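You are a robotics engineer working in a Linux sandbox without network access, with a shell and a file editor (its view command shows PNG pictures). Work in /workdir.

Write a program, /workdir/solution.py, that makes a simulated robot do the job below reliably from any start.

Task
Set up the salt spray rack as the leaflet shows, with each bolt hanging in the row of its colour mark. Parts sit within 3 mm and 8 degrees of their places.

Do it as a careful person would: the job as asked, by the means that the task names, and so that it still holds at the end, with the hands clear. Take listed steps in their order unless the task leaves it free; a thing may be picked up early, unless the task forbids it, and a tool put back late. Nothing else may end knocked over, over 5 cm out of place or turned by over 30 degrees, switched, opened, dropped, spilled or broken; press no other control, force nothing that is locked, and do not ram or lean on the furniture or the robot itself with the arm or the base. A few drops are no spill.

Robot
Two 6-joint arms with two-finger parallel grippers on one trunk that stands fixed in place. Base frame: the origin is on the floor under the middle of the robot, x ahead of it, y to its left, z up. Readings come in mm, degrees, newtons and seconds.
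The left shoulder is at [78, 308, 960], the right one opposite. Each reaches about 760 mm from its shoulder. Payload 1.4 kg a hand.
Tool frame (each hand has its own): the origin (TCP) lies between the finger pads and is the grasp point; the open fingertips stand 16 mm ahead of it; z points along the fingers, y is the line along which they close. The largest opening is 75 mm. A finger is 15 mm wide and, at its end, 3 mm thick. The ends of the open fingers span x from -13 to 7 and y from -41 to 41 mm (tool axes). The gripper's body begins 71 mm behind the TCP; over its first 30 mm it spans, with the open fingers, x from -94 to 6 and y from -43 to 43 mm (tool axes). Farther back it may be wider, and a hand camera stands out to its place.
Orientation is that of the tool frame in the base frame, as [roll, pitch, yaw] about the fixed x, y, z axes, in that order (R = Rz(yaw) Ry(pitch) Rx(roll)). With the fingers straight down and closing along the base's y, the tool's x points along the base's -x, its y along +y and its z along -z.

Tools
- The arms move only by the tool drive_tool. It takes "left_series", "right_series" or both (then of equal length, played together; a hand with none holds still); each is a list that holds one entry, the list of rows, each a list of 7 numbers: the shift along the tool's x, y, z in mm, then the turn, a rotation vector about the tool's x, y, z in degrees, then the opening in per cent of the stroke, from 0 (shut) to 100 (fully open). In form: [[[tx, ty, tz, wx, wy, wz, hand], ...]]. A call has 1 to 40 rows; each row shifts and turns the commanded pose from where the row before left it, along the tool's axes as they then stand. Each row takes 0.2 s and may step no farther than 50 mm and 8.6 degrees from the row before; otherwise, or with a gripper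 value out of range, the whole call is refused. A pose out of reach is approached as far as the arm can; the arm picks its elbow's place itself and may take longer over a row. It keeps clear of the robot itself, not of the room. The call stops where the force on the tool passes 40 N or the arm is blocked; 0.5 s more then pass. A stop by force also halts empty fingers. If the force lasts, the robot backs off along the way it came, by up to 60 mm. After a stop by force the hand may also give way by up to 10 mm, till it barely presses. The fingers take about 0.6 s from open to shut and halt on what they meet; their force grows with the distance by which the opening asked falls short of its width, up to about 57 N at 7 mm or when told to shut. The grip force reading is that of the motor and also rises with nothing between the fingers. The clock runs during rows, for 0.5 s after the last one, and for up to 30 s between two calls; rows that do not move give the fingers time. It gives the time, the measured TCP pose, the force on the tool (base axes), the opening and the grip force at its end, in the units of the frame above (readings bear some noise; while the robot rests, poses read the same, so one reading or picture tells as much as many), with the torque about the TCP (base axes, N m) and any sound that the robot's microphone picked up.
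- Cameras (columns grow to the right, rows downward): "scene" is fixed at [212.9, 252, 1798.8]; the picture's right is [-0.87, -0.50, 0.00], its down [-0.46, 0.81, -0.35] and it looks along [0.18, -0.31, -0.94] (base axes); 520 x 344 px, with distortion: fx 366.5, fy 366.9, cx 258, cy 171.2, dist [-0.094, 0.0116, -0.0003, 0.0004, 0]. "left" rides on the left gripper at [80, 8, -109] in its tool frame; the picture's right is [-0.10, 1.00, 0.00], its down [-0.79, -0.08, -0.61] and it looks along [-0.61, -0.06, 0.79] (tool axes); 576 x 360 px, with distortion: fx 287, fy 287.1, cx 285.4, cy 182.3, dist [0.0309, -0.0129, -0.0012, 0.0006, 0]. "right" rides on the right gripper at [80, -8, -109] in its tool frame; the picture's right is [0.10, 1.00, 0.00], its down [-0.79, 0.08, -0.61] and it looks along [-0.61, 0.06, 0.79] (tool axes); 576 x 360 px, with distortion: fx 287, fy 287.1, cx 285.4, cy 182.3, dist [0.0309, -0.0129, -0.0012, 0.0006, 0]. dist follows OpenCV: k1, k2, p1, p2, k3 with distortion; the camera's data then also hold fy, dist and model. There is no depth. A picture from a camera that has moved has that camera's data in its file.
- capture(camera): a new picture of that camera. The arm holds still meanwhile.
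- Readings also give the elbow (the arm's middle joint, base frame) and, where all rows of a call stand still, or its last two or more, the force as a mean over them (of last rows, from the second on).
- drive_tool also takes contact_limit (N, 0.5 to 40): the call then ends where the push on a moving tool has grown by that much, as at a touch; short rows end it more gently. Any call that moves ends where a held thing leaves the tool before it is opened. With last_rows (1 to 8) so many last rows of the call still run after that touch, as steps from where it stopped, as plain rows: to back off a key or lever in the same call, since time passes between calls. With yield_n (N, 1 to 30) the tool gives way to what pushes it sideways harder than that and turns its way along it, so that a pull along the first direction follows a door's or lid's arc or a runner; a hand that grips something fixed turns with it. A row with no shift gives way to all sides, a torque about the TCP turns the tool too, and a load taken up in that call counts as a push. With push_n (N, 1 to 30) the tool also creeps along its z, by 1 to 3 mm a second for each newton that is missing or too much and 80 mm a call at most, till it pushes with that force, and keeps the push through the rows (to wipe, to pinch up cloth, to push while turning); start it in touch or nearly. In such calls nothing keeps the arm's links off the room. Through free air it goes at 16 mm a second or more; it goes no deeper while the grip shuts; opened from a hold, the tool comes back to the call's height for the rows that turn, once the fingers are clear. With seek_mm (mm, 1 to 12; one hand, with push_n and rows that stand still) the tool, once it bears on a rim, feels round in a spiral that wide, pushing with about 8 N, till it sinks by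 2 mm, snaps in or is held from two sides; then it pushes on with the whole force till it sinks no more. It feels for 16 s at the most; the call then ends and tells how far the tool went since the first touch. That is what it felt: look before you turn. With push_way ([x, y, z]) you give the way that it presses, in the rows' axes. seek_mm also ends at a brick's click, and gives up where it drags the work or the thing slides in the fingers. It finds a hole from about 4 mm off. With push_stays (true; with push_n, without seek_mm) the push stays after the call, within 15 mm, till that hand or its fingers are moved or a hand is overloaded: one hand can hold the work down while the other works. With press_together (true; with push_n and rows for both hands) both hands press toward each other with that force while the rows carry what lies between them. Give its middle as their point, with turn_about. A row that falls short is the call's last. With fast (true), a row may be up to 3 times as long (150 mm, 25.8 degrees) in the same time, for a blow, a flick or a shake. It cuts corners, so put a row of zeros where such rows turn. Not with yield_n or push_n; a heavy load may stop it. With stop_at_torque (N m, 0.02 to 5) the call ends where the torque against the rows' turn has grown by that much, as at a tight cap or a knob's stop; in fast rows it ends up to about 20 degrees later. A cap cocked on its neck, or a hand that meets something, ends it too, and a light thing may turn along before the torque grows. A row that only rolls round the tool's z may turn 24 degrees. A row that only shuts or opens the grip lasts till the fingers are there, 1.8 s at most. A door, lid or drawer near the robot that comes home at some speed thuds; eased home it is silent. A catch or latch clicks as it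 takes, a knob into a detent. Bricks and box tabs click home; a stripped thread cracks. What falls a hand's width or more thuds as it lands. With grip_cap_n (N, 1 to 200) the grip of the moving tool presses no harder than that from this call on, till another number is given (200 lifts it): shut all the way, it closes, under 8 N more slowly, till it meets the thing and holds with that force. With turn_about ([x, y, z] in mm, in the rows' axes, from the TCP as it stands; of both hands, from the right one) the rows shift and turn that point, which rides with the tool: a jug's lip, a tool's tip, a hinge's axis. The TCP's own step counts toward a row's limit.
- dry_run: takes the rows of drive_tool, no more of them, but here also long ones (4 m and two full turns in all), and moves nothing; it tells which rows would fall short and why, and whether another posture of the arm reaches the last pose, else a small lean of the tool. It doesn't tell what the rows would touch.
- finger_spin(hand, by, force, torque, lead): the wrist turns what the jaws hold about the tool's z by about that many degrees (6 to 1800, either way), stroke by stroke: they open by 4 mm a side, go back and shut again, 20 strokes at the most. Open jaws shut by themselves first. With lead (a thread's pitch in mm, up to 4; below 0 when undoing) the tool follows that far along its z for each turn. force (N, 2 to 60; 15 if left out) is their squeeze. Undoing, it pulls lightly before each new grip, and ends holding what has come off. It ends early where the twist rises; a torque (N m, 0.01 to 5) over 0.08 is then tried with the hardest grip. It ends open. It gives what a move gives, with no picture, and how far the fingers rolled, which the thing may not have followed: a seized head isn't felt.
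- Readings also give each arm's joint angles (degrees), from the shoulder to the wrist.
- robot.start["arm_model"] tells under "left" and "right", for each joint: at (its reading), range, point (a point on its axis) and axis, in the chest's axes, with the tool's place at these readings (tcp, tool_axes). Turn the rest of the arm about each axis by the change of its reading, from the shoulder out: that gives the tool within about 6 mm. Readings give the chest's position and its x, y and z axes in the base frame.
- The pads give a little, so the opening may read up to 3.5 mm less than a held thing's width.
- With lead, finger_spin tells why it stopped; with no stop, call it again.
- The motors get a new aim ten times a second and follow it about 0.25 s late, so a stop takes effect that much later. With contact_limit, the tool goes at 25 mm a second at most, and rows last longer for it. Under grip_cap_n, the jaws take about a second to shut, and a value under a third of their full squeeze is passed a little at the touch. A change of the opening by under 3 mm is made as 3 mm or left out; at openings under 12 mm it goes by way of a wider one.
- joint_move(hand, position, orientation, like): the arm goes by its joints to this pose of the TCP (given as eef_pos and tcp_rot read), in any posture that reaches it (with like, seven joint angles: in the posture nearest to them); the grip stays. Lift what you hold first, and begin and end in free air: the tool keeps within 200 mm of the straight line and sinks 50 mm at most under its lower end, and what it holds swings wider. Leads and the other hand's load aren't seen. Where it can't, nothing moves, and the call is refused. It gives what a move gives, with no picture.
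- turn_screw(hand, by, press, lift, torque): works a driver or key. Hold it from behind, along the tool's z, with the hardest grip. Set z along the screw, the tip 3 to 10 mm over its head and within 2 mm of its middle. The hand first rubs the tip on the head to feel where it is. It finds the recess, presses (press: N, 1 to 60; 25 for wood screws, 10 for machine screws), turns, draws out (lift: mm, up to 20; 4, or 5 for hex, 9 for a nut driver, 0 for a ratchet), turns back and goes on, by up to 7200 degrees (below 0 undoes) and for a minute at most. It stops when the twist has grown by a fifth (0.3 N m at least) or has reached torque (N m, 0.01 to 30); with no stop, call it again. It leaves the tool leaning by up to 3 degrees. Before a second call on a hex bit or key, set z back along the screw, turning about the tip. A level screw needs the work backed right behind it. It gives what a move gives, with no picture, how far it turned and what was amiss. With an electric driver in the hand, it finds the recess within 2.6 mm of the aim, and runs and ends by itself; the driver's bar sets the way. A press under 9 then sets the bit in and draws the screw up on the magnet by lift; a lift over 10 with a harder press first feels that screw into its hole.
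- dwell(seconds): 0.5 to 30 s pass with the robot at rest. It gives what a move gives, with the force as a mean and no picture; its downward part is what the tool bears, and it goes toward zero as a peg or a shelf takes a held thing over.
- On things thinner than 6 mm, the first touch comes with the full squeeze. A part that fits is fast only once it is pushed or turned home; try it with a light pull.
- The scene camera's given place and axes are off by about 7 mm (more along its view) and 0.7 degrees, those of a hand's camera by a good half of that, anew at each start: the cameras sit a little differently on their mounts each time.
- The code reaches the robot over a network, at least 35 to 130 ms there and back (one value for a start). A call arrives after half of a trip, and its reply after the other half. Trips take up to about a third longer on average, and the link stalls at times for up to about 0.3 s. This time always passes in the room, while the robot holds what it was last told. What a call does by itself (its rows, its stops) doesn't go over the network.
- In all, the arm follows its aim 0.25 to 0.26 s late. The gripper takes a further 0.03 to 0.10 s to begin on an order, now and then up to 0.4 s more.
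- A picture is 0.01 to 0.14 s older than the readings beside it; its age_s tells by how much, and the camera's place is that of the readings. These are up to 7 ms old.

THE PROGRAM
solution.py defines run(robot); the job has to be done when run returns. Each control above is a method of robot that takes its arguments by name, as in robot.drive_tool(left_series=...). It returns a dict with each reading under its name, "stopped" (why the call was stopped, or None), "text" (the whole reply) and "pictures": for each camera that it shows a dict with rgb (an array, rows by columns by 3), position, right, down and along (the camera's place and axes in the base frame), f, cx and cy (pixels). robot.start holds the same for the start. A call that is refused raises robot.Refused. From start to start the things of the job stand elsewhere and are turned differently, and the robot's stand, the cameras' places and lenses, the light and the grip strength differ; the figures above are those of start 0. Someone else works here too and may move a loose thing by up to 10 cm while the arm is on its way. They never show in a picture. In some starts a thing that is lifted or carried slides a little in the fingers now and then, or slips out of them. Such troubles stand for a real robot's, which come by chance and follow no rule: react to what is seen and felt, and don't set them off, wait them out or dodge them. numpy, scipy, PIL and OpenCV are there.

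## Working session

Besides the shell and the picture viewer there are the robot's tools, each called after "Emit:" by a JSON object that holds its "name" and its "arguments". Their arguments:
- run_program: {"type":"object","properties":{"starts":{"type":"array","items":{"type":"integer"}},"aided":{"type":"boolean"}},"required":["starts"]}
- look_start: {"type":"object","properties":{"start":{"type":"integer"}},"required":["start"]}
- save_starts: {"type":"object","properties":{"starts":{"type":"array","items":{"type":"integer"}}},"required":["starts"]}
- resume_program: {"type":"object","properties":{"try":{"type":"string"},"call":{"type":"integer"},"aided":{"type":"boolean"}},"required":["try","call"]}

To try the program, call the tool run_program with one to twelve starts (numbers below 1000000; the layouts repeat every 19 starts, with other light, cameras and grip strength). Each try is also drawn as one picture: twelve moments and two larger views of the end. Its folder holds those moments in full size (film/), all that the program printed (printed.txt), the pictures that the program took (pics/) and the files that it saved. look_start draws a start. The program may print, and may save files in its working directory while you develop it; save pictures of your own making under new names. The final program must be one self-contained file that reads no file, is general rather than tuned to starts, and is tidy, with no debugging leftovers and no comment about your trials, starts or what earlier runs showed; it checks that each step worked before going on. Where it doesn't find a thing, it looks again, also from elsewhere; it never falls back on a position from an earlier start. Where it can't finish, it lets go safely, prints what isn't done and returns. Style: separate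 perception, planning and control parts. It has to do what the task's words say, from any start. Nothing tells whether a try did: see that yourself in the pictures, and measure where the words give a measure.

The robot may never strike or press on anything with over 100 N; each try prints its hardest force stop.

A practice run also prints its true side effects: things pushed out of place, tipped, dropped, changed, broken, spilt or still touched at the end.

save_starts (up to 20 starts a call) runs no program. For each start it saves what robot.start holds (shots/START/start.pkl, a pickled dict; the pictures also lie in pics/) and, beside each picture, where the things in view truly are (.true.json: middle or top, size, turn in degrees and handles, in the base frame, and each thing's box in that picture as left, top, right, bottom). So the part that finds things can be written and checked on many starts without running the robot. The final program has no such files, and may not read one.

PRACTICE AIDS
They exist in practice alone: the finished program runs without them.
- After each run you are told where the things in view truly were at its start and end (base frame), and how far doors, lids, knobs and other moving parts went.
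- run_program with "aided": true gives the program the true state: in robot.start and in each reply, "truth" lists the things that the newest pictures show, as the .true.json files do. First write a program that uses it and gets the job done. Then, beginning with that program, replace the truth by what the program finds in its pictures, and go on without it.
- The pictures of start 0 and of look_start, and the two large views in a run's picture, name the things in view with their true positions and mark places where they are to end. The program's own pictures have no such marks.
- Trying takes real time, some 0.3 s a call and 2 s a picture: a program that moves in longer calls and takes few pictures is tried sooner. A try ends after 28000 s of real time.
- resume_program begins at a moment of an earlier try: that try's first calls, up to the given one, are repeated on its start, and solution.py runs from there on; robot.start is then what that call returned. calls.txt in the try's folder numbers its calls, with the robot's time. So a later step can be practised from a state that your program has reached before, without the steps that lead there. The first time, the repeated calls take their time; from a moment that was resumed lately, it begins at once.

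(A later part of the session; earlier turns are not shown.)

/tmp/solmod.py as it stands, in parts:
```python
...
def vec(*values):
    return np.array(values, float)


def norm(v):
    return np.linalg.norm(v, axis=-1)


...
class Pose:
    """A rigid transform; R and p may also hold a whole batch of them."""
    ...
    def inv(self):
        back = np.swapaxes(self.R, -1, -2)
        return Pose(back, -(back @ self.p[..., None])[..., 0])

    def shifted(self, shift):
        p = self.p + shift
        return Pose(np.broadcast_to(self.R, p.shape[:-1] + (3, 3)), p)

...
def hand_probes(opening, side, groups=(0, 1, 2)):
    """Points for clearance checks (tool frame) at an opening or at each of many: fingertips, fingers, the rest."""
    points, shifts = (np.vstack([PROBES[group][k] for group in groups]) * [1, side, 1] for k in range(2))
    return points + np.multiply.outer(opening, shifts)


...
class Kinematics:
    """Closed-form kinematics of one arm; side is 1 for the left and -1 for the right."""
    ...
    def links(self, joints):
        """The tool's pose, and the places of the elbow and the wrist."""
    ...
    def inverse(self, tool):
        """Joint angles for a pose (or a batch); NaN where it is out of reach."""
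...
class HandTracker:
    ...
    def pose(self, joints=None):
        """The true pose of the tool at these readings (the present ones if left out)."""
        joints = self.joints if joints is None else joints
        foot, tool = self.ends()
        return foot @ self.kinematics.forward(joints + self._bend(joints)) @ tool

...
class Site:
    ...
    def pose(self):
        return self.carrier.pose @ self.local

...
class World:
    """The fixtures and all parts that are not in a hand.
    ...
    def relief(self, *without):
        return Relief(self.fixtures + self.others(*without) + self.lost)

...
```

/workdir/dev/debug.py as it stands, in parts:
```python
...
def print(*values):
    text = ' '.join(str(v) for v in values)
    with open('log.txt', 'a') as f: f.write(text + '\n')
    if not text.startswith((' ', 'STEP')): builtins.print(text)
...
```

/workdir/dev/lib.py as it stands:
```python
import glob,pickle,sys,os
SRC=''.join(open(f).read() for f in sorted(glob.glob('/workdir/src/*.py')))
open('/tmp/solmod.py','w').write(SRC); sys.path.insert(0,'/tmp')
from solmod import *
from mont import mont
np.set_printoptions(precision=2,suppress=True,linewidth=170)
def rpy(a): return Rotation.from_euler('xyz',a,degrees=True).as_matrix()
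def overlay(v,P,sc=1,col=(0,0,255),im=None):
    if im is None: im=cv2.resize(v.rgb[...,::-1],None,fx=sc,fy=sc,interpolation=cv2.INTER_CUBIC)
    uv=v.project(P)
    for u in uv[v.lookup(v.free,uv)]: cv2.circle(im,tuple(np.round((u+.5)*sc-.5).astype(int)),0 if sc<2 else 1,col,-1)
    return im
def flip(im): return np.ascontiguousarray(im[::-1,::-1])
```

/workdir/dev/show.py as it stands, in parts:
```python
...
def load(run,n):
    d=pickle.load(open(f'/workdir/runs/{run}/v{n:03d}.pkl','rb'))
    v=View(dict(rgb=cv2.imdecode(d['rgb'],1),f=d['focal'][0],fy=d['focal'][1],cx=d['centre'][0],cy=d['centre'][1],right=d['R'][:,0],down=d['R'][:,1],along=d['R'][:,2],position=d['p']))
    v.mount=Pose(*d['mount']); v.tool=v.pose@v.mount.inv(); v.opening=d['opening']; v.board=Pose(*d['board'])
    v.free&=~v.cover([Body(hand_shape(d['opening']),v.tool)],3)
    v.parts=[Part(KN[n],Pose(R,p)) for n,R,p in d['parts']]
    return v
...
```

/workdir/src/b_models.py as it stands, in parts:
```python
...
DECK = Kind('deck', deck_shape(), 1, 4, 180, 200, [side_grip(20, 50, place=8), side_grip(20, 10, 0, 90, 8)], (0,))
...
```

```bash
cd /workdir; awk '/STEP a zinc bolt \(34.* try 1$/{p=1} p' runs/026_start147/log.txt | grep -vE "^    (lower|reach|arrive)|CALL (from|commands)|^ \[" | cut -c1-210 | head -190
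```

```text
STEP a zinc bolt (34, 92.0, 781.7) try 1
  hop 7.2 take 1.9 direct 7.2 arm -1 width 24.0 at 55.0 tilt 49 skew 0 goal
  hop 23.5 take 13.1 direct 23.5 arm -1 width 27.7 at 55.0 tilt 25 skew 0 goal
    look 60 r t 330.3 0.64 445 [ 0.7  -0.05 -0.17  0.03 -0.04 -0.02]
    refit bolt 0.73 85 [ 0.16 -0.03  0.11  0.2  -0.08 -1.51]
    at grip [-0.89 -1.6  -0.18] [-0.31  0.29  0.13]
    gripped 23.4 52.5
    look 61 r t 335.4 0.66 360 [-0.03  0.43 -0.03  0.07  0.    0.04]
    inspect  0.72 0.72 65 65 0.2 [-0.74 -0.98  0.56  0.83 -0.31 -0.44] [-0.71 -1.08  0.35  0.46 -0.36 -0.99]
    look 62 r t 337.0 0.67 342 [-0.04 -0.15  0.3   0.01 -0.01 -0.03]
    inspect  0.72 0.71 65 65 0.1 [-0.06 -0.2  -0.04  0.21 -0.01 -0.22] [ 0.04 -0.26 -0.23  0.14  0.02 -0.44]
    look 63 r t 342.8 0.56 270 [ 0.46 -0.31 -0.55 -0.17 -0.02 -0.08]
    refit base 0.64 99 [-0.14 -0.49  0.07  0.02 -0.01  0.02]
    inspect  0.69 0.7 65 65 0.2 [-0.    0.13 -0.03 -0.06  0.02  0.05] [ 0.12  0.14 -0.05 -0.15  0.53 -0.21]
    hover 6.0 [-1.1  -1.37 57.22 -0.66  0.63  0.06]
    look 64 r t 353.6 0.54 328 [-0.15  1.01  0.12 -0.02  0.01  0.  ]
    look 65 r t 356.9 0.59 294 [-0.83  0.04 -0.34  0.02  0.07  0.04]
    look 66 r t 358.8 0.56 263 [-0.54 -0.76 -1.17 -0.07  0.11 -0.06]
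    look 67 r t 360.9 0.63 497 [ 0.36 -0.43 -0.18 -0.1   0.05  0.14]
    refit bolt 0.56 201 [-0.01  0.57  0.67  1.15 -0.4  -1.04]
    placed [0.73 1.6 ]
STEP a zinc bolt (-34, 92.0, 781.7) try 1
  hop 15.8 take 9.6 direct 15.8 arm -1 width 27.7 at 55.0 tilt 15 skew 0 goal
    look 68 r t 366.6 0.65 185 [-0.68  0.17 -0.48 -0.05  0.15  0.07]
    refit bolt 0.47 83 [ 1.08  0.41  0.09 -0.22  0.03  4.97]
Trouble with a zinc bolt: the bolt has moved
STEP a zinc bolt (-34, 92.0, 781.7) try 2
  hop 19.8 take 14.3 direct 19.8 arm -1 width 26.8 at 55.0 tilt 29 skew 0 goal
    look 69 r t 369.9 0.73 239 [ 0.08  0.71 -0.43 -0.03  0.12  0.07]
    refit bolt 0.51 88 [-0.91  0.25  0.01  0.81 -0.36  1.08]
    at grip [-0.93 -2.25  0.94] [-0.26  0.34 -0.05]
    gripped 23.4 52.0
    look 70 r t 375.1 0.7 194 [ 0.   -0.58 -0.21 -0.2   0.04 -0.07]
    inspect  0.59 0.63 65 63 0.3 [ 0.11 -2.31 -0.02  1.31  0.01 -1.83] [-0.26 -2.32  0.59  0.76 -0.51 -2.22]
    look 71 r t 377.0 0.73 230 [-0.24  0.36 -0.17 -0.05  0.06  0.05]
    inspect  0.69 0.7 67 67 0.1 [-0.13  0.12  0.15  0.08 -0.21  0.07] [-0.22  0.15  0.29  0.19 -0.52  0.18]
  CALL 28 rows time_s: 383.3 | left_eef_pos: [248.0, 470.4, 1007.3] | left_tcp_rot: [179.8, 0.8, 145.4] | left_wrist_force: [0.5, 0.0, 0.2] | left_torque: [0.01, -0.01, -0.01] | left_opening: 66.8 | left_finger
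Trouble with a zinc bolt: a move was stopped: stopped in row 23 (right hand): the held thing left the tool; the commanded pose is now the measured one
    abandon True 0.1451225118530277 0 [458.37 -16.51 906.02]
STEP a zinc bolt (-34, 92.0, 781.7) try 3
    look 72 r t 391.5 0.6 848 [ 0.26 -0.72 -0.47 -0.14 -0.08 -0.1 ]
    look 73 r t 394.4 0.59 892 [-0.48  0.26 -0.32 -0.01 -0.08 -0.06]
    look 74 r t 396.8 0.6 665 [-0.38 -0.26 -0.09 -0.1  -0.   -0.08]
    look 75 r t 401.7 0.64 1326 [ 0.22 -0.31 -1.04 -0.23  0.04 -0.02]
    look 76 r t 403.8 0.66 1252 [ 0.18 -0.47 -0.51 -0.05  0.07 -0.01]
    refit nut 0.66 176 [ 0.34  0.33 -0.1   0.26 -0.03 -0.76]
    refit nut 0.73 101 [ 0.18 -0.15  0.15  0.03  0.01 -0.21]
    refit deck 0.72 1279 [ 0.28 -0.13 -0.06  0.09 -0.21  0.22]
    refit bolt 0.59 172 [ 0.18  0.3  -0.17  0.22  0.14  0.91]
    refit bolt 0.18 216 [ -0.16  -1.86   0.83   0.37  -0.35 -30.91]
    refit bolt 0.16 211 [ 0.32  1.48  0.76 -1.3  -0.37 -2.49]
    refit bolt 0.23 161 [ -0.6    1.7   -0.21  -1.42   0.27 -19.68]
    refit bolt 0.19 251 [ 1.61  1.32  0.04 -0.35  1.1  33.19]
    refit bolt 0.17 173 [  0.25   2.02  -0.22  -1.79   0.61 -25.37]
    refit bolt 0.15 246 [ 0.79  1.28 -0.05 -2.06  0.37  8.71]
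    refit bolt 0.12 83 [-1.14  0.66 -0.53 -0.8  -1.    7.39]
    refit bolt 0.15 84 [-0.54 -0.72 -0.13  1.4   0.44  1.4 ]
    refit bolt 0.23 84 [ 1.63  0.71  0.13 -0.26  2.06 -4.07]
    refit bolt 0.27 71 [  0.5    1.31   0.1   -1.26   0.57 -16.58]
    refit bolt 0.12 72 [ 0.5   0.16  0.16 -0.28  0.56 -7.59]
    refit bolt 0.13 73 [ -0.96   0.18  -0.26   0.09  -1.05 -29.62]
  examine [376. -48.] False bolt 1.11 36 (array([372.91, -41.23, 758.86]), array([0.94, 0.1 , 0.32]))
  examine [ 672. -512.] False None 0.0 0 None
  examine [ 572. -440.] False None 0.0 0 None
  examine [ 704. -408.] False None 0.0 0 None
  examine [ 416. -308.] False None 0.0 0 None
  examine [568. 196.] False bolt 0.44 2 (array([567.33, 210.55, 766.64]), array([-0.97,  0.2 ,  0.13]))
  examine [384. -64.] False None 0.0 0 None
  examine [ 528. -376.] False None 0.0 0 None
  examine [412. 180.] False None 0.0 0 None
  examine [ 564. -208.] False None 0.0 0 None
  examine [ 600. -220.] False None 0.0 0 None
  examine [ 624. -244.] False None 0.0 0 None
  examine [ 648. -260.] False None 0.0 0 None
  examine [416. 136.] False None 0.0 0 None
  examine [568. 196.] True None 0.0 0 None
  examine [ 672. -512.] True None 0.0 0 None
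  examine [ 572. -440.] True None 0.0 0 None
  found bolt zinc [372.91 -41.23 758.86] [0.94 0.1  0.32]
STEP a zinc bolt (-34, 92.0, 781.7) try 4
  hop 26.9 take 20.3 direct 26.9 arm -1 width 27.7 at 55.0 tilt 4 skew 0 goal
    look 77 r t 418.1 0.61 529 [ 0.45 -0.83 -0.91 -0.07  0.01 -0.03]
    refit bolt 0.48 85 [-0.19  0.01 -0.07  0.04  0.34 -0.19]
    at grip [-1.33  0.16  9.93] [ 0.21  0.19 -0.1 ]
    at grip [1.06 0.71 9.01] [ 0.36 -0.39  0.02]
    at grip [1.4  0.03 8.61] [ 0.37 -0.49 -0.08]
    at grip [1.67 0.73 7.84] [ 0.69 -0.76  0.03]
    at grip [ 6.11 -0.75  6.47] [ 0.8  -2.15 -0.02]
    at grip [ 5.41 -0.04  5.45] [ 1.05 -2.7   0.33]
Trouble with a zinc bolt: the fingers missed the part
STEP a zinc bolt (-34, 92.0, 781.7) try 5
    look 78 r t 438.3 0.63 644 [ 0.54 -0.54 -0.83 -0.17 -0.1   0.09]
    look 79 r t 441.8 0.67 993 [-0.12 -0.82 -0.53 -0.12  0.02 -0.09]
    look 80 r t 443.8 0.62 954 [ 0.02 -0.07  0.16  0.07 -0.1   0.  ]
    look 81 r t 446.8 0.6 610 [-0.36  0.13 -0.12  0.09  0.03 -0.05]
    look 82 r t 449.8 0.63 755 [-0.26 -0.03 -0.45 -0.02  0.04  0.12]
    refit nut 0.66 225 [-0.39 -0.19  0.06 -0.72  0.28 -0.48]
    refit nut 0.71 197 [-0.24  0.03 -0.15  0.12  0.49  0.51]
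    refit deck 0.71 844 [ 0.18  0.03  0.05  0.08 -0.2   0.33]
    refit bolt 0.53 58 [ 0.13  0.3  -0.24  0.19  0.58  0.24]
    refit bolt 0.57 309 [-0.13 -0.1   0.18 -0.25  0.13  0.18]
  found bolt zinc [372.68 -41.28 758.68] [0.94 0.1  0.31]
STEP a zinc bolt (-34, 92.0, 781.7) try 6
  hop 24.6 take 18.0 direct 24.6 arm -1 width 27.7 at 55.0 tilt 3 skew 0 goal
    look 83 r t 456.2 0.61 566 [ 0.2  -0.73 -0.75 -0.11  0.04 -0.05]
    refit bolt 0.48 84 [ 0.13  0.03 -0.07  0.06  0.32 -0.1 ]
    at grip [-0.85 -0.68 10.14] [ 0.32  0.13 -0.11]
    at grip [-0.2  -0.2   9.95] [ 0.34 -0.07 -0.1 ]
    at grip [ 2.07 -0.16  9.34] [ 0.38 -0.56  0.01]
    at grip [ 7.15 -0.65  7.99] [ 0.39 -1.95  0.06]
    at grip [8.63 0.36 6.14] [ 0.67 -3.03 -0.  ]
    at grip [5.83 0.84 5.59] [ 0.7 -3.3  0.4]
Trouble with a zinc bolt: the fingers missed the part
STEP a zinc bolt (-34, 92.0, 781.7) try 7
    look 84 r t 476.9 0.64 836 [ 0.66 -0.02 -0.44 -0.1  -0.18  0.01]
    look 85 r t 480.6 0.6 654 [-0.22 -0.41 -0.33 -0.07  0.01 -0.11]
    look 86 r t 483.0 0.63 822 [-0.28 -0.17 -0.2   0.04 -0.01  0.01]
    look 87 r t 486.4 0.61 985 [ 0.5  -0.33 -0.05  0.03 -0.08 -0.02]
    look 88 r t 488.6 0.67 1029 [-0.17 -0.09 -0.06  0.01  0.12 -0.03]
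    refit nut 0.63 237 [-0.24 -0.28  0.29  0.21  0.22  0.33]
    refit nut 0.68 108 [ 0.06  0.15  0.11 -0.18 -0.07 -0.46]
    refit deck 0.7 540 [ 0.31  0.12 -0.2  -0.04 -0.04 -0.12]
    refit bolt 0.59 79 [-0.18  0.4   0.01  0.13 -0.54 -0.02]
    refit bolt 0.54 333 [-0.34 -0.48  0.52 -0.17  0.15  0.51]
  found bolt zinc [372.53 -41.47 758.84] [0.95 0.11 0.3 ]
STEP a zinc bolt (-34, 92.0, 781.7) try 8
  hop 44.8 take 29.2 direct 44.8 arm -1 width 27.7 at 55.0 tilt 9 skew 15 goal
    look 89 r t 495.5 0.61 569 [ 0.08 -0.83 -0.53 -0.11  0.04 -0.06]
    refit bolt 0.52 85 [ 0.08  0.15 -0.03  0.27  0.12 -0.09]
    at grip [0.28 0.52 6.46] [-0.14 -0.2   0.11]
    at grip [ 4.63 -5.1   5.21] [-0.95 -0.99 -0.2 ]
    at grip [ 0.89 -1.22  2.88] [-1.   -1.2  -0.24]
    at grip [ 1.06 -2.06  2.23] [-1.37 -1.51 -0.39]
    gripped 27.6 51.7
    look 90 r t 506.6 0.54 566 [ 0.29 -0.2   0.32  0.01 -0.03  0.02]
    inspect SLID 0.14 0.57 75 76 13.6 [ 0.01  1.16  0.27  0.15 -0.13  0.22] [ -2.16 -12.19   0.18   9.33   0.36 -11.6 ]
    look 91 r t 509.4 0.6 627 [-0.23 -0.34 -0.6  -0.18  0.06  0.02]
    inspect  0.54 0.54 77 78 0.5 [-0.11 -0.17  0.07  0.05 -0.08 -0.2 ] [-0.71 -0.05  0.99 -0.08  0.31 -0.19]
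Trouble with a zinc bolt: the hand does not fit where the bolt is to go
    look 92 r t 513.4 0.6 631 [-0.14  0.2  -0.08 -0.06 -0.03  0.06]
    inspect  0.54 0.55 77 77 0.5 [-0.07  0.05  0.19 -0.   -0.21  0.03] [-0.49  0.1   1.31  0.16 -1.64  0.11]
    look 93 r t 521.3 0.63 33 [ 0.24  0.83 -1.25  0.12  0.08  0.1 ]
    inspect  0.51 0.53 77 78 0.5 [ 0.04  0.09  0.04 -0.02 -0.01  0.02] [-0.33  0.12  1.09 -0.08 -1.04 -0.21]
    hover 0.0 [ 1.56  1.11  6.27  0.01 -0.09  0.09]
    look 94 r t 526.5 0.6 53 [ 0.85  0.3  -0.14 -0.   -0.09  0.1 ]
    refit bolt 0.48 85 [ 0.74  3.05  0.   -0.19 -0.35 -1.28]
    placed [2.51 1.34]
STEP a zinc bolt (-34, 92.0, 781.7) try 9
  hop 17.3 take 10.7 direct 17.3 arm -1 width 27.7 at 55.0 tilt 10 skew 0 goal
    look 95 r t 529.5 0.53 49 [ 0.46 -0.35 -0.73 -0.08 -0.07 -0.04]
    refit bolt 0.53 84 [-0.76 -1.22  0.08 -0.37 -0.3   0.46]
    at grip [-0.89 -0.56  0.39] [-0.12  0.11 -0.36]
    gripped 26.6 51.3
    look 96 r t 535.1 0.5 25 [0. 0. 0. 0. 0. 0.]
    inspect  0.42 0.45 71 70 1.5 [ 0.36  0.15  0.18 -0.12 -0.14 -0.01] [ 1.22 -1.4  -1.18 -0.12  0.1  -1.72]
    look 97 r t 537.0 0.51 34 [0. 0. 0. 0. 0. 0.]
    inspect  0.45 0.48 71 71 0.5 [-0.03 -0.2   0.14  0.05 -0.17 -0.15] [ 0.13 -0.16  0.45  0.05 -1.98 -0.03]
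  CALL 28 rows time_s: 540.0 | left_eef_pos: [247.8, 470.1, 1007.3] | left_tcp_rot: [179.9, 0.9, 145.5] | left_wrist_force: [-0.1, 0.5, -0.7] | left_torque: [0.05, -0.01, 0.03] | left_opening: 66.8 | left_finge
Trouble with a zinc bolt: a move was stopped: stopped in row 5 (right hand): the held thing left the tool; the commanded pose is now the measured one
    abandon True 6.8798035506672965 0 [ 357.99 -542.07  868.28]
  CALL 6 rows time_s: 545.3 | left_eef_pos: [247.8, 470.3, 1007.4] | left_tcp_rot: [179.9, 0.9, 145.5] | left_wrist_force: [0.1, -0.5, 0.2] | left_torque: [0.03, 0.02, 0.01] | left_opening: 66.8 | left_finger_f
Trouble with a zinc bolt: a move was stopped: it was out of reach
STEP a zinc bolt (-34, 92.0, 781.7) try 10
Giving up: debug cap
Not done: a zinc bolt
Not done: a yellow bolt
Not done: a yellow bolt
Not done: a black bolt
Not done: a black bolt
Not done: the collector tube
Not done: the funnel
The rack is not finished.
```

```bash
cd /workdir/dev; python show.py 026_start147 72 73 74 77 83 89 -f
```

```text
(no output)
```

View /workdir/v/a.png

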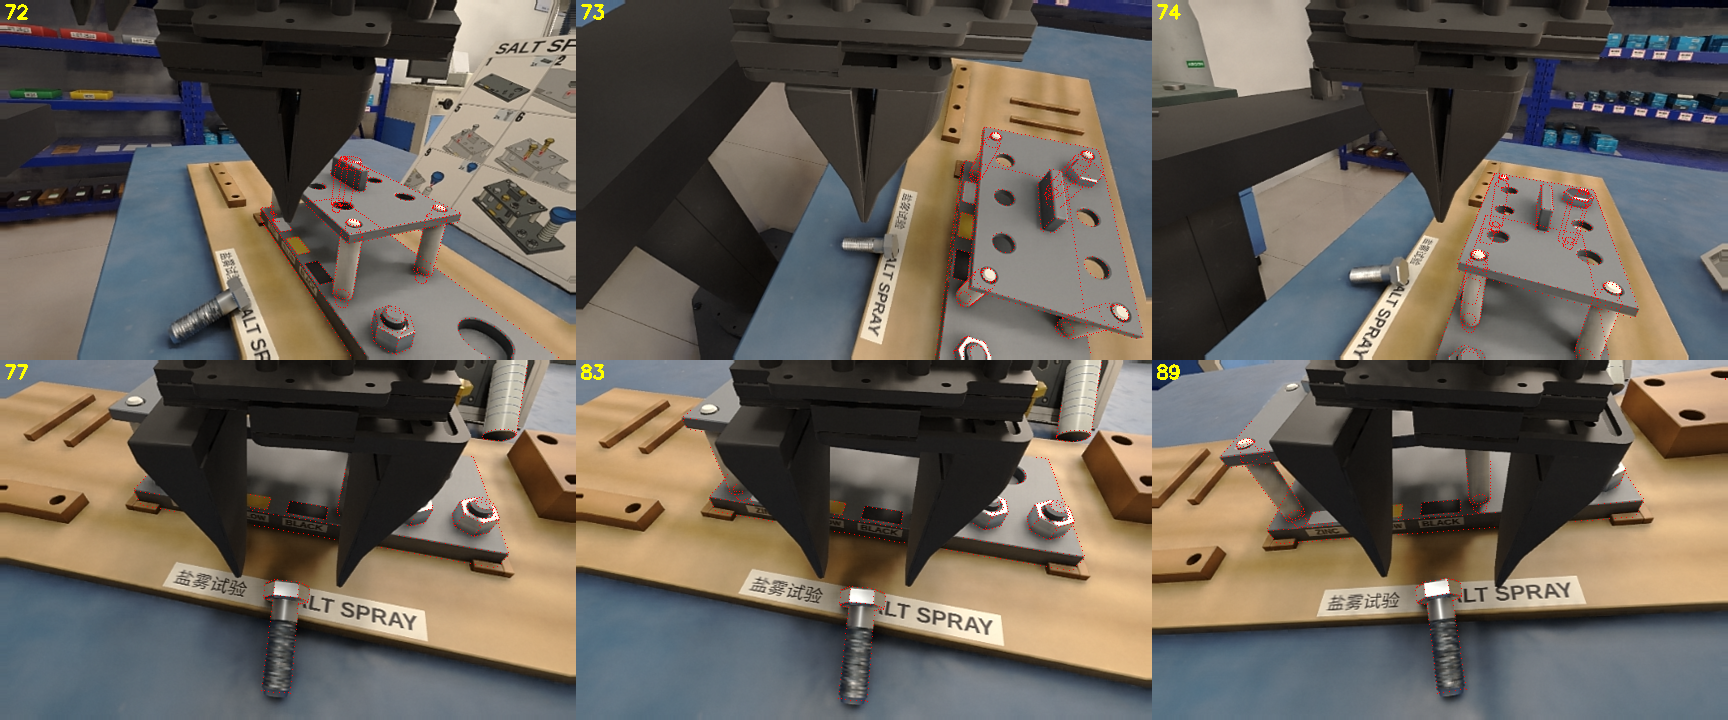

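```bash
cd /workdir; cat src/b_hand.py; sed -n '/^class Relief/,/^class [A-QS-Z]/p' src/*.py | head -60; grep -n "def relief" -A14 src/e_scene.py
```

```text
# ======================================================================================
# The robot's build
# ======================================================================================

FINGER_TIP = 15.5
FULL_OPENING = 75.
UPPER_ARM, FOREARM, FOREARM_DROP, WRIST, HAND, HAND_ASIDE = 264., 245., 60., 74., 166.3, 44.


def finger_back(z):
    return -7.5 - .84 * (FINGER_TIP - z)


def finger_section(z, opening):
    """Corners of a finger's cross section at z (tool frame): front outer, front inner, back inner, back outer."""
    outer = opening / 2 + np.interp(-z, [-FINGER_TIP, 11.1, 52.8], [2.6, 7.3, 24.5])
    inner = opening / 2 + .037 * (FINGER_TIP - z)
    return np.array([(5.8, outer, z), (5.8, inner, z), (finger_back(z), inner, z), (finger_back(z), outer, z)])


def hand_shape(opening):
    """The fingers and the body of a gripper, in its tool frame."""
    shape = Shape(2.5)
    for side in (-1, 1):
        tip, neck, heel, root = (finger_section(z, opening) * [1, side, 1] for z in (FINGER_TIP, -11.1, -52.8, -66))
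        for lower, upper in ((tip, neck), (neck, heel), (heel, root)):
            shape.solid(np.vstack([lower, upper]))
        shape.line(tip[0], neck[0]).line(neck[0], heel[0]).line(tip[2], heel[2]).line(tip[0], tip[1])
    half = max(opening / 2 + 25, 43)
    return shape.solid([(x, y, z) for x in (-94, 6) for y in (-half, half) for z in (-62, -100)])


def probe_groups():
    """Points on the shut left hand, in groups by the gap that they should keep, and how they move as it opens."""
    def finger(levels):
        return np.vstack([np.linspace(section[a], section[b], 2 + int(norm(section[a] - section[b]) / 12))
                          for section in (finger_section(z, 0) for z in levels) for a, b in ((0, 3), (1, 2))])

    def group(jaw, fixed=np.zeros((0, 3))):
        shifts = np.repeat([(0, .5, 0), (0, -.5, 0), (0, 0, 0)], [len(jaw), len(jaw), len(fixed)], axis=0)
        return np.vstack([jaw, jaw * [1, -1, 1], fixed]), shifts

    rails = np.linspace((-94, 25, -62), (6, 25, -62), 7)
    body = [(x, y, -62) for x in np.linspace(-94, 6, 7) for y in np.linspace(-43, 43, 5)]
    body += [(x, y, z) for x in (-94, 6) for y in np.linspace(-43, 43, 5) for z in (-80, -100)]
    motor = np.vstack([circle(32, z, 8, -HAND_ASIDE) for z in (-120, -150, -180)])
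    cube = np.array([(x, y, z) for x in (-14, 0, 14) for y in (-14, 0, 14) for z in (-26, 1)])
    camera = cube @ rot([0, -37.6, 0]).T + (80, 8, -109)
    stick = np.linspace((0, 4, -114), (70, 8, -114), 5)
    return [group(finger((FINGER_TIP, 10, 4))), group(finger((-3, -11, -20, -30, -41, -53))),
            group(rails, np.vstack([body, motor, camera, stick]))]


def hand_probes(opening, side, groups=(0, 1, 2)):
    """Points for clearance checks (tool frame) at an opening or at each of many: fingertips, fingers, the rest."""
    points, shifts = (np.vstack([PROBES[group][k] for group in groups]) * [1, side, 1] for k in range(2))
    return points + np.multiply.outer(opening, shifts)


PROBES = probe_groups()
PLATFORM = Shape().box(-70, 162.5, -441, 441, 815, 859)
JOINT_LOW = vec(-148, -88, 2, -88, 2, -118)
JOINT_HIGH = vec(173, 118, 175, 88, 178, 118)
FINGERS_DOWN = np.diag([-1., 1., -1.])


def tool_turn(heading, tilt=0., bank=0.):
    """Tool orientation: fingers down, banked sideways, tilted ahead, turned to a heading."""
    angles = np.stack(np.broadcast_arrays(bank, -np.asarray(tilt), heading), -1)
    turns = Rotation.from_euler('xyz', angles.reshape(-1, 3), degrees=True).as_matrix()
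    return turns.reshape(angles.shape + (3,)) @ FINGERS_DOWN


class Kinematics:
    """Closed-form kinematics of one arm; side is 1 for the left and -1 for the right."""

    def __init__(self, side):
        self.side = side
        self.foot = vec(60, 300 * side, 960)

    def links(self, joints):
        """The tool's pose, and the places of the elbow and the wrist."""
        q = np.radians(np.moveaxis(np.asarray(joints, float), -1, 0))[..., None]
        out = np.cos(q[0]) * vec(1, 0, 0) - self.side * np.sin(q[0]) * vec(0, 1, 0)
        rise = np.pi / 2 - q[1] - q[2]
        elbow = self.foot + out * (20 + UPPER_ARM * np.sin(q[1])) + UP * UPPER_ARM * np.cos(q[1])
        wrist = (elbow + out * (FOREARM * np.cos(rise) - FOREARM_DROP * np.sin(rise))
                 + UP * (FOREARM * np.sin(rise) + FOREARM_DROP * np.cos(rise)))
        pitch, swing = np.pi / 2 - q[3] + rise, self.side * (q[4] - np.pi / 2)
        down = np.sin(pitch) * out - np.cos(pitch) * UP
        z = np.cos(swing) * down + np.sin(swing) * np.cross(UP, out)
        back = -np.cos(pitch) * out - np.sin(pitch) * UP
        x = np.cos(q[5]) * back - self.side * np.sin(q[5]) * np.cross(z, back)
        tool = Pose(np.stack([x, np.cross(z, x), z], -1), wrist + WRIST * down + HAND * z + HAND_ASIDE * x)
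        return tool, elbow, wrist

    def forward(self, joints):
        return self.links(joints)[0]

    def inverse(self, tool):
        """Joint angles for a pose (or a batch); NaN where it is out of reach."""
        x, z = tool.R[..., 0], tool.R[..., 2]
        centre = tool.p - HAND_ASIDE * x - HAND * z - self.foot
        out = unit(centre * [1, 1, 0])
        swing = np.arcsin(np.clip((z * np.cross(UP, out)).sum(-1), -1, 1))
        pitch = np.arctan2((z * out).sum(-1), -z[..., 2])
        u = norm(centre[..., :2]) - WRIST * np.sin(pitch) - 20
        v = centre[..., 2] + WRIST * np.cos(pitch)
        span = np.hypot(u, v)
        with np.errstate(invalid='ignore'):
            lift = np.arctan2(v, u) + np.arccos(
                (span ** 2 + UPPER_ARM ** 2 - FOREARM ** 2 - FOREARM_DROP ** 2) / (2 * span * UPPER_ARM))
        rise = (np.arctan2(v - UPPER_ARM * np.sin(lift), u - UPPER_ARM * np.cos(lift))
                - np.arctan2(FOREARM_DROP, FOREARM))
        back = -np.cos(pitch)[..., None] * out - np.sin(pitch)[..., None] * UP
        roll = np.arctan2((x * np.cross(z, back)).sum(-1), (x * back).sum(-1))
        return np.degrees(np.stack([
            -self.side * np.arctan2(out[..., 1], out[..., 0]), np.pi / 2 - lift, lift - rise,
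            np.pi / 2 - pitch + rise, np.pi / 2 + self.side * swing, -self.side * roll], -1))

    def headroom(self, joints):
        """How far the hand's camera is from the axis of the upper arm."""
        tool, elbow, wrist = self.links(joints)
        shoulder = self.foot + 20 * unit((wrist - self.foot) * [1, 1, 0])
        camera, along = tool(vec(88, 8 * self.side, -119)) - shoulder, unit(elbow - shoulder)
        return norm(camera - along * np.clip((camera * along).sum(-1, keepdims=True), 0, UPPER_ARM))

    def jacobian(self, joints):
        """Twist of the tool for a degree of each joint."""
        here, there = self.forward(joints), self.forward(joints + .01 * np.eye(6))
        return np.hstack([there.p - here.p, turn_of(there.R @ here.R.T)]).T / .01

    @staticmethod
    def slack(joints):
        """Degrees to the nearest joint limit or to a stretched elbow; negative beyond."""
        low = np.maximum(JOINT_LOW, [-100, -40, 22, -88, 25, -118])
        high = np.minimum(JOINT_HIGH, [100, 118, 160, 88, 155, 118])
        return np.nan_to_num(np.minimum(joints - low, high - joints).min(-1), nan=-99)
class Relief:
    """A height map of everything that a hand has to keep clear of."""

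    CELL = 2.
    CORNER = vec(-100, -900)
    SIZE = (620, 900)

    def __init__(self, bodies, below=None):
        self.heights = np.zeros(self.SIZE, np.float32) if below is None else below.heights.copy()
        self.grown = {}
        for body in bodies:
            for hull, planes in zip(body.hulls(), body.shape.planes):
                normals = planes[:, :3] @ body.pose.R.T
                self._raise(hull, normals, planes[:, 3] - normals @ body.pose.p)

    def _raise(self, hull, normals, offsets):
        low = np.maximum((hull[:, :2].min(0) - self.CORNER) / self.CELL, 0).astype(int)
        high = np.minimum((hull[:, :2].max(0) - self.CORNER) / self.CELL + 2, self.SIZE).astype(int)
        if (high > low).all():
            x = (self.CORNER[0] + self.CELL * np.arange(low[0], high[0]))[:, None, None]
            y = (self.CORNER[1] + self.CELL * np.arange(low[1], high[1]))[None, :, None]
            slope = np.where(abs(normals[:, 2]) < 1e-4, 1e-4, normals[:, 2])
            levels = -(normals[:, 0] * x + normals[:, 1] * y + offsets) / slope
            top, bottom = levels[..., slope > 0].min(-1), levels[..., slope < 0].max(-1)
            patch = self.heights[low[0]:high[0], low[1]:high[1]]
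            np.maximum(patch, np.where(top >= bottom, top, 0), out=patch)

    def gap(self, points, margin=0):
        """Height of the points above all that lies within margin around them."""
        cells = int(round(margin / self.CELL))
        if cells not in self.grown:
            self.grown[cells] = cv2.dilate(self.heights, cv2.getStructuringElement(cv2.MORPH_ELLIPSE, (2 * cells + 1,) * 2))
        rows, columns = ((points[..., k] - self.CORNER[k]) / self.CELL for k in range(2))
        return points[..., 2] - self.grown[cells].take(cell_index(rows, columns, self.SIZE))


# ======================================================================================
# The robot's build
# ======================================================================================

FINGER_TIP = 15.5
FULL_OPENING = 75.
UPPER_ARM, FOREARM, FOREARM_DROP, WRIST, HAND, HAND_ASIDE = 264., 245., 60., 74., 166.3, 44.


def finger_back(z):
    return -7.5 - .84 * (FINGER_TIP - z)


def finger_section(z, opening):
    """Corners of a finger's cross section at z (tool frame): front outer, front inner, back inner, back outer."""
    outer = opening / 2 + np.interp(-z, [-FINGER_TIP, 11.1, 52.8], [2.6, 7.3, 24.5])
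    inner = opening / 2 + .037 * (FINGER_TIP - z)
    return np.array([(5.8, outer, z), (5.8, inner, z), (finger_back(z), inner, z), (finger_back(z), outer, z)])


def hand_shape(opening):
    """The fingers and the body of a gripper, in its tool frame."""
    shape = Shape(2.5)
    for side in (-1, 1):
63:    def relief(self, *without):
64-        return Relief(self.fixtures + self.others(*without) + self.lost)
65-
66-    def refit(self, body, views, shift=(1.5, 1.5, .5), turn=(1, 1, 6), screens=(), least=.34, sight=15):
67-        """Fits a body anew: True if it shows where it was thought to be, None if it is out of sight."""
68-        screens = [other for other in (*self.fixtures, *self.others(body), *screens)
69-                   if other.shape is not body.shape or other.pose is not body.pose]
70-        belief = information(shift, turn)
71-        fit = fit_body(body.shape, body.pose, views, belief, screens)
72-        if fit.visible < sight:
73-            return None
74-        if fit.traced < .5:
75-            fit = max([fit] + [fit_body(body.shape, start, views, belief, screens, prior=body.pose)
76-                               for start in scatter(body.pose, np.linalg.inv(belief), 9)[1:]],
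77-                      key=lambda option: option.traced)
```

```bash
cd /workdir; grep -E "^  CALL [0-9]" runs/026_start147/log.txt | cut -c1-900; grep -n "" runs/026_start147/calls.txt | sed -n '215,262p' | cut -c1-150
```

```text
  CALL 28 rows time_s: 383.3 | left_eef_pos: [248.0, 470.4, 1007.3] | left_tcp_rot: [179.8, 0.8, 145.4] | left_wrist_force: [0.5, 0.0, 0.2] | left_torque: [0.01, -0.01, -0.01] | left_opening: 66.8 | left_finger_force: 0.0 | left_joint angles: [-33.3, -1.2, 0.0, 99.4, 81.3, 89.3, -67.9] | left_elbow: [72.0, 308.2, 1223.8] | right_eef_pos: [457.7, -21.3, 921.5] | right_tcp_rot: [152.9, 46.4, -157.1] | right_wrist_force: [0.3, 0.5, 0.1] | right_torque: [0.05, -0.04, 0.04] | right_opening: 0.0 | right_finger_force: 36.0 | right_joint angles: [26.7, 20.7, 0.0, 106.8, 4.9, 65.7, 2.8] | right_elbow: [161.0, -248.8, 1206.9] | right joints allow a turn about the tool's z of: [110.0, -120.0] | chest position: [-0.0, 0.0, 960.0] | chest axes: [[1.0, 0.0,
  CALL 28 rows time_s: 540.0 | left_eef_pos: [247.8, 470.1, 1007.3] | left_tcp_rot: [179.9, 0.9, 145.5] | left_wrist_force: [-0.1, 0.5, -0.7] | left_torque: [0.05, -0.01, 0.03] | left_opening: 66.8 | left_finger_force: 0.1 | left_joint angles: [-33.4, -1.2, 0.0, 99.5, 81.4, 89.2, -67.9] | left_elbow: [72.0, 308.2, 1223.8] | right_eef_pos: [374.4, -539.5, 883.8] | right_tcp_rot: [-178.1, -10.0, 133.0] | right_wrist_force: [0.0, -0.5, -0.4] | right_torque: [-0.02, 0.02, 0.01] | right_opening: 0.0 | right_finger_force: 37.9 | right_joint angles: [-38.1, 52.1, 0.0, 53.9, 84.2, 90.4, 8.7] | right_elbow: [240.1, -440.9, 1121.8] | right joints allow a turn about the tool's z of: [110.0, -130.0] | chest position: [-0.0, 0.0, 960.0] | chest axes: [[1.0
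  CALL 6 rows time_s: 545.3 | left_eef_pos: [247.8, 470.3, 1007.4] | left_tcp_rot: [179.9, 0.9, 145.5] | left_wrist_force: [0.1, -0.5, 0.2] | left_torque: [0.03, 0.02, 0.01] | left_opening: 66.8 | left_finger_force: 0.1 | left_joint angles: [-33.5, -1.2, 0.0, 99.5, 81.4, 89.2, -67.9] | left_elbow: [72.0, 308.2, 1223.8] | right_eef_pos: [374.1, -539.3, 892.4] | right_tcp_rot: [-178.0, -10.4, 133.0] | right_wrist_force: [-0.6, 0.5, -0.7] | right_torque: [-0.03, -0.05, -0.03] | right_opening: 44.1 | right_finger_force: 0.1 | right_joint angles: [-38.1, 52.6, 0.0, 51.1, 86.9, 90.4, 8.7] | right_elbow: [241.0, -442.1, 1120.0] | right hand out of reach, approached as far as the arm can: row 3 (row 3: joint 4 at its end (1 is at the shoulder); s
215:215 375.1 s drive_tool
216:216 375.2 s capture
217:217 377.0 s drive_tool
218:218 377.1 s capture
219:219 383.3 s drive_tool
220:220 384.7 s drive_tool
221:221 387.2 s drive_tool
222:222 389.1 s drive_tool
223:223 391.5 s drive_tool
224:224 391.6 s capture
225:225 394.4 s drive_tool
226:226 394.5 s capture
227:227 396.8 s drive_tool
228:228 396.9 s capture
229:229 401.7 s drive_tool
230:230 401.8 s capture
231:231 403.8 s drive_tool
232:232 403.9 s capture
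233:233 418.1 s drive_tool
234:234 418.2 s capture
235:235 419.8 s drive_tool
236:236 421.8 s drive_tool
237:237 423.6 s drive_tool
238:238 425.4 s drive_tool
239:239 427.5 s drive_tool
240:240 429.7 s drive_tool
241:241 432.3 s drive_tool
242:242 433.3 s drive_tool
243:243 435.3 s drive_tool
244:244 438.3 s drive_tool
245:245 438.4 s capture
246:246 441.8 s drive_tool
247:247 441.9 s capture
248:248 443.8 s drive_tool
249:249 443.9 s capture
250:250 446.8 s drive_tool
251:251 446.9 s capture
252:252 449.8 s drive_tool
253:253 449.9 s capture
254:254 456.2 s drive_tool
255:255 456.3 s capture
256:256 457.9 s drive_tool
257:257 459.9 s drive_tool
258:258 461.8 s drive_tool
259:259 463.8 s drive_tool
260:260 465.8 s drive_tool
261:261 468.2 s drive_tool
262:262 471.1 s drive_tool
```

```bash
cd /workdir/dev; cat > z3.py <<'E'
from show import *
for n,miss in ((77,9.9),(83,10.1),(89,6.5)):
    v=load('026_start147',n); w=World(v.board); w.parts=[p for p in v.parts if norm(p.middle-vec(373,-41,759))>10]
    bolt=[p for p in v.parts if p not in w.parts][0]
    rel=w.relief()
    print(n,'tool',v.tool.p,v.tool.axis,v.tool.R[:,0],'open',v.opening,'bolt head in tool',v.tool.inv()(bolt.pose(vec(0,0,55))))
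    head=v.tool.inv()(bolt.pose(vec(0,0,55)))
    t=v.tool.shifted((head[2]-11-miss)*v.tool.axis)
    for g in range(3):
        P=hand_probes(v.opening,-1,[g]); 
        for m in (0,6,12,22,30):
            gap=rel.gap(t(P),m); i=gap.argmin(); print('  group',g,'margin',m,'gap',gap[i].round(1),P[i],t(P[i]))
    wr=Kinematics(-1).links(Kinematics(-1).inverse(t)); print('  joints',Kinematics(-1).inverse(t),'elbow',wr[1],'wrist',wr[2], 'camera', t(vec(80,-8,-109)))
E
python z3.py; python show.py 026_start147 90 91 -f -r
```

```text
77 tool [384.8  -40.97 810.98] [ 0.05 -0.02 -1.  ] [-0.99 -0.11 -0.05] open 48.3 bolt head in tool [-3.74  2.03 46.3 ]
  group 0 margin 0 gap 17.5 [-0.85 26.75 15.5 ] [385.03 -14.92 769.63]
  group 0 margin 6 gap 17.3 [ 5.8  26.75 15.5 ] [378.43 -15.63 769.28]
  group 0 margin 12 gap 17.2 [ 5.8  26.75 15.5 ] [378.43 -15.63 769.28]
  group 0 margin 22 gap 17.2 [ 5.8  26.75 15.5 ] [378.43 -15.63 769.28]
  group 0 margin 30 gap 17.2 [ 5.8  26.75 15.5 ] [378.43 -15.63 769.28]
  group 1 margin 0 gap 36.1 [-3.81 30.02 -3.  ] [386.62 -11.07 788.18]
  group 1 margin 6 gap 11.2 [-65.04 -48.65 -53.  ] [453.02 -81.94 843.  ]
  group 1 margin 12 gap 9.5 [-65.04  26.68 -53.  ] [445.04  -7.05 841.39]
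  group 1 margin 22 gap -3.0 [-54.96 -43.78 -41.  ] [443.15 -78.37 830.38]
  group 1 margin 30 gap -14.5 [-45.72  25.83 -30.  ] [427.2  -10.32 817.43]
  group 2 margin 0 gap 19.2 [-77.33  21.5  -62.  ] [457.3  -10.75 851.13]
  group 2 margin 6 gap 18.6 [-77.33  49.15 -62.  ] [454.37  16.74 850.54]
  group 2 margin 12 gap 18.6 [-77.33  49.15 -62.  ] [454.37  16.74 850.54]
  group 2 margin 22 gap 17.8 [-60.67  49.15 -62.  ] [437.83  14.96 849.67]
  group 2 margin 30 gap 17.8 [-60.67  49.15 -62.  ] [437.83  14.96 849.67]
  joints [36.39 48.4  80.56 49.06 92.57 30.23] elbow [ 235.   -171.01 1135.29] wrist [ 418.74  -35.58 1027.93] camera [301.66 -56.17 890.42]
83 tool [387.59 -40.83 813.52] [ 0.05 -0.01 -1.  ] [-0.99 -0.1  -0.05] open 41.3 bolt head in tool [-0.55  1.8  49.02]
  group 0 margin 0 gap 17.8 [-0.85 23.25 15.5 ] [388.53 -17.89 769.94]
  group 0 margin 6 gap 17.5 [ 5.8  23.25 15.5 ] [381.92 -18.54 769.58]
  group 0 margin 12 gap 17.5 [ 5.8  23.25 15.5 ] [381.92 -18.54 769.58]
  group 0 margin 22 gap 17.5 [ 5.8  23.25 15.5 ] [381.92 -18.54 769.58]
  group 0 margin 30 gap 17.5 [ 5.8  23.25 15.5 ] [381.92 -18.54 769.58]
  group 1 margin 0 gap 36.4 [-3.81 26.52 -3.  ] [390.15 -14.23 788.53]
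  group 1 margin 6 gap 10.7 [-65.04 -23.18 -53.  ] [453.12 -57.36 842.31]
  group 1 margin 12 gap -1.6 [-54.96 -40.28 -41.  ] [445.43 -75.44 829.99]
  group 1 margin 22 gap -13.3 [-45.72 -22.33 -30.  ] [435.09 -58.56 818.3 ]
  group 1 margin 30 gap -23.8 [-37.32 -21.96 -20.  ] [427.25 -59.08 807.87]
  group 2 margin 0 gap 19.4 [-77.33  45.65 -62.  ] [458.13  12.4  851.15]
  group 2 margin 6 gap 18.8 [-77.33 -43.   -62.  ] [466.78 -75.82 852.19]
  group 2 margin 12 gap 18.5 [-77.33 -21.5  -62.  ] [464.68 -54.42 851.94]
  group 2 margin 22 gap 17.6 [-60.67 -21.5  -62.  ] [448.12 -56.06 851.05]
  group 2 margin 30 gap -1.6 [-94.   21.5 -62. ] [477.05 -10.   852.33]
  joints [36.01 48.62 80.13 48.94 92.13 30.34] elbow [ 236.42 -171.79 1134.53] wrist [ 421.37  -37.38 1027.99] camera [304.46 -56.12 890.29]
89 tool [384.22 -46.74 809.87] [ 0.05  0.13 -0.99] [-0.99  0.1  -0.04] open 54.9 bolt head in tool [-3.85  1.94 46.1 ]
  group 0 margin 0 gap 10.3 [ -0.85 -30.05  15.5 ] [384.57 -70.9  762.28]
  group 0 margin 6 gap 10.0 [  5.8  -30.05  15.5 ] [377.95 -70.27 762.02]
  group 0 margin 12 gap 9.9 [  5.8  -30.05  15.5 ] [377.95 -70.27 762.02]
  group 0 margin 22 gap 9.9 [  5.8  -30.05  15.5 ] [377.95 -70.27 762.02]
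  group 0 margin 30 gap 9.9 [  5.8  -30.05  15.5 ] [377.95 -70.27 762.02]
  group 1 margin 0 gap 28.2 [ -3.81 -33.32  -3.  ] [386.3  -76.76 780.29]
  group 1 margin 6 gap 11.8 [-65.04  51.95 -53.  ] [452.35  -4.73 843.29]
  group 1 margin 12 gap 8.9 [-65.04  29.98 -53.  ] [450.38 -26.42 840.42]
  group 1 margin 22 gap -11.0 [-54.96 -29.54 -41.  ] [435.62 -82.71 820.37]
  group 1 margin 30 gap -22.2 [-45.72 -29.13 -30.  ] [427.01 -80.04 809.17]
  group 2 margin 0 gap 11.7 [-77.33 -21.5  -62.  ] [457.55 -79.57 843.07]
  group 2 margin 6 gap 11.6 [-77.33 -21.5  -62.  ] [457.55 -79.57 843.07]
  group 2 margin 12 gap 9.7 [-77.33 -21.5  -62.  ] [457.55 -79.57 843.07]
  group 2 margin 22 gap 8.8 [-77.33 -43.   -62.  ] [ 455.62 -100.8   840.26]
  group 2 margin 30 gap -1.6 [-94.  43. -62.] [479.91 -17.47 852.14]
  joints [32.68 44.06 90.25 39.33 85.43 38.26] elbow [ 231.37 -190.08 1149.71] wrist [ 414.22  -72.8  1021.49] camera [299.91 -57.2  885.44]
```

```bash
cd /workdir/dev; cat > z3.py <<'E'
from show import *
for n,miss in ((77,(-1.3,.16,9.9)),(83,(-.85,-.7,10.1)),(89,(.3,.5,6.5))):
    v=load('026_start147',n); w=World(v.board); w.parts=[p for p in v.parts if norm(p.middle-vec(373,-41,759))>10]
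    bolt=[p for p in v.parts if p not in w.parts][0]
    head=v.tool.inv()(bolt.pose(vec(0,0,55)))
    t=v.tool@Pose(None,head-vec(-1.5,0,11)-vec(*miss))
    deck=[p for p in v.parts if p.kind is DECK][0]
    S=deck.pose(deck.kind.skin); E=S[(S[:,0]<deck.pose.p[0]-55)&(abs(S[:,2]-832)<1.5)]; E=t.inv()(E[E[:,1].argsort()])
    print(n,v.opening); print(E[abs(E[:,1])<70][::2].round(0).tolist())
    H=t.inv()(S[S[:,2]>850]); print('handle',H[H[:,0].argmax()])
E
python z3.py; ls ../v ../dev | head -150 | tr '\n' ' '
```

```text
77 48.3
[[-67.0, -49.0, -42.0], [-68.0, -41.0, -42.0], [-69.0, -33.0, -42.0], [-70.0, -25.0, -42.0], [-71.0, -17.0, -42.0], [-71.0, -10.0, -42.0], [-72.0, -2.0, -42.0], [-73.0, 6.0, -43.0], [-74.0, 14.0, -43.0], [-75.0, 22.0, -43.0], [-76.0, 30.0, -43.0], [-76.0, 38.0, -43.0], [-77.0, 46.0, -43.0], [-78.0, 53.0, -43.0], [-79.0, 61.0, -43.0], [-80.0, 69.0, -44.0]]
handle [-125.56    5.35  -60.01]
83 41.3
[[-68.0, -49.0, -42.0], [-69.0, -41.0, -42.0], [-70.0, -33.0, -42.0], [-70.0, -25.0, -42.0], [-71.0, -17.0, -42.0], [-72.0, -10.0, -42.0], [-72.0, -2.0, -42.0], [-73.0, 6.0, -42.0], [-74.0, 14.0, -42.0], [-75.0, 22.0, -43.0], [-75.0, 30.0, -43.0], [-76.0, 38.0, -43.0], [-77.0, 46.0, -43.0], [-77.0, 53.0, -43.0], [-78.0, 61.0, -43.0], [-79.0, 69.0, -43.0]]
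handle [-125.55    6.28  -59.96]
89 54.9
[[-74.0, -25.0, -51.0], [-73.0, -17.0, -50.0], [-73.0, -9.0, -49.0], [-72.0, -2.0, -48.0], [-71.0, 6.0, -47.0], [-70.0, 14.0, -46.0], [-69.0, 22.0, -45.0], [-69.0, 30.0, -44.0], [-68.0, 37.0, -43.0], [-67.0, 45.0, -42.0], [-66.0, 53.0, -41.0], [-65.0, 61.0, -40.0], [-65.0, 69.0, -39.0]]
handle [-114.7    90.71  -54.39]
../dev: build.sh debug.py dims.py e1.py ed.py ex1.py ex2.py ex3.py ex4.py ex5.py ex6.py ex7.py exlib.py final.sh g0.py g1.py g2.py g3.py j0.py j1.py j2.py j3.py j4.py kin.py lib.py mont.py plot.py poses0.pkl poses1.pkl s0.py s1.py s2.py s3.py s4.py s5.py s6.py s7.py show.py surv.py t1.py tr.py v1.py v2.py w0.py w1.py w2.py w3.py w4.py w5.py x1.py x2.py x3.py x4.py x5.py x6.py x7.py x8.py y1.py y2.py y3.py y4.py y5.py y6.py y7.py y8.py y9.py z1.py z2.py z3.py z4.py z5.py  ../v: a.png b.png m0.png m1.png m2.png m3.png m4.png 
```

```bash
cd /workdir; python - <<'E'
import glob,collections,re
tot=collections.Counter(); 
for f in sorted(glob.glob('runs/0[12]*/log.txt')):
    run=f.split('/')[1]
    if run<'014': continue
    L=open(f).read().split('\n'); k=0; hops=[]
    for i,a in enumerate(L):
        if a.startswith('STEP'): step=a[5:18]; hops=[]
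        if a.startswith('  hop'): hops.append(a)
        if 'gripped' in a:
            k+=1; g=a.split()[1]; hop=min(hops,key=lambda h:float(h.split()[1])); at=L[i-1]
            tot[step.split('(')[0].split()[-1] if 'bolt' not in step and 'bol' not in step and 'bo' not in step[-3:] else 'bolt']+=1
        if ('left the tool' in a or 'slipped out' in a) and not a.startswith('  CALL'):
            print(run,k,step,g,hop[hop.find('arm'):][:52],at[11:32],'|',a[a.find('stopped in'):][:24])
print(tot)
E
```

```text
014_start107 7 the deck (0,  49.6 arm 1 width 50 at 17.0 tilt 30 skew 0 goal  [ 0.05 -0.65 -0.08]  | stopped in row 6 (left h
014_start98 1 a nut (-35.0, 26.9 arm -1 width 27.7 at 7.0 tilt 6 skew 0 (array([ 277.  [ 0.39 -1.43 -0.01]  | stopped in row 4 (right 
014_start98 2 a nut (-35.0, 26.9 arm -1 width 27.7 at 7.0 tilt 10 skew 0 (array([ 277  [ 1.58 -0.86  0.94]  | stopped in row 4 (right 
015_start104 9 a zinc bolt ( 23.5 arm -1 width 24.0 at 55.0 tilt 40 skew 0 goal  [-1.46  0.24 -0.24]  | stopped in row 4 (right 
019_start129 7 the deck (0,  49.6 arm 1 width 50 at 17.0 tilt 0 skew 0 goal  [0.36 0.81 0.31] [-0 | stopped in row 4 (left h
020_start132 12 a black bolt  23.5 arm -1 width 24.0 at 55.0 tilt 25 skew 0 goal  [-1.12 -1.17 -1.46]  | stopped in row 3 (right 
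022_start121 10 a zinc bolt ( 27.6 arm -1 width 27.7 at 55.0 tilt 46 skew 12 goal  [ 0.45 -0.05 -0.75]  | stopped in row 4 (right 
022_start121 17 the collector 30.9 arm -1 width 32 at 67.0 tilt 10 skew 0 goal  [-0.93  1.17 -0.01]  | stopped in row 5 (right 
024_start142 10 a yellow bolt 23.2 arm -1 width 24.0 at 55.0 tilt 43 skew 0 goal  [-0.32  0.52  0.78]  | stopped in row 4 (right 
025_start121 9 a zinc bolt ( 14.7 arm -1 width 15.6 at 38.0 tilt 33 skew 0 (array([ 23  [-0.58  1.15  1.25]  | stopped in row 5 (right 
026_start147 9 a zinc bolt ( 23.4 arm -1 width 26.8 at 55.0 tilt 29 skew 0 goal  [-0.93 -2.25  0.94]  | stopped in row 23 (right
026_start147 11 a zinc bolt ( 26.6 arm -1 width 27.7 at 55.0 tilt 10 skew 0 goal  [-0.89 -0.56  0.39]  | stopped in row 5 (right 
026_start159 13 a yellow bolt 25.7 arm -1 width 26.8 at 55.0 tilt 5 skew 0 goal  [-1.81  0.81  0.13]  | stopped in row 4 (right 
Counter({'bolt': 437, 'post': 248, 'nut': 144, 'collector': 75, 'funnel': 68, 'deck': 66})
```

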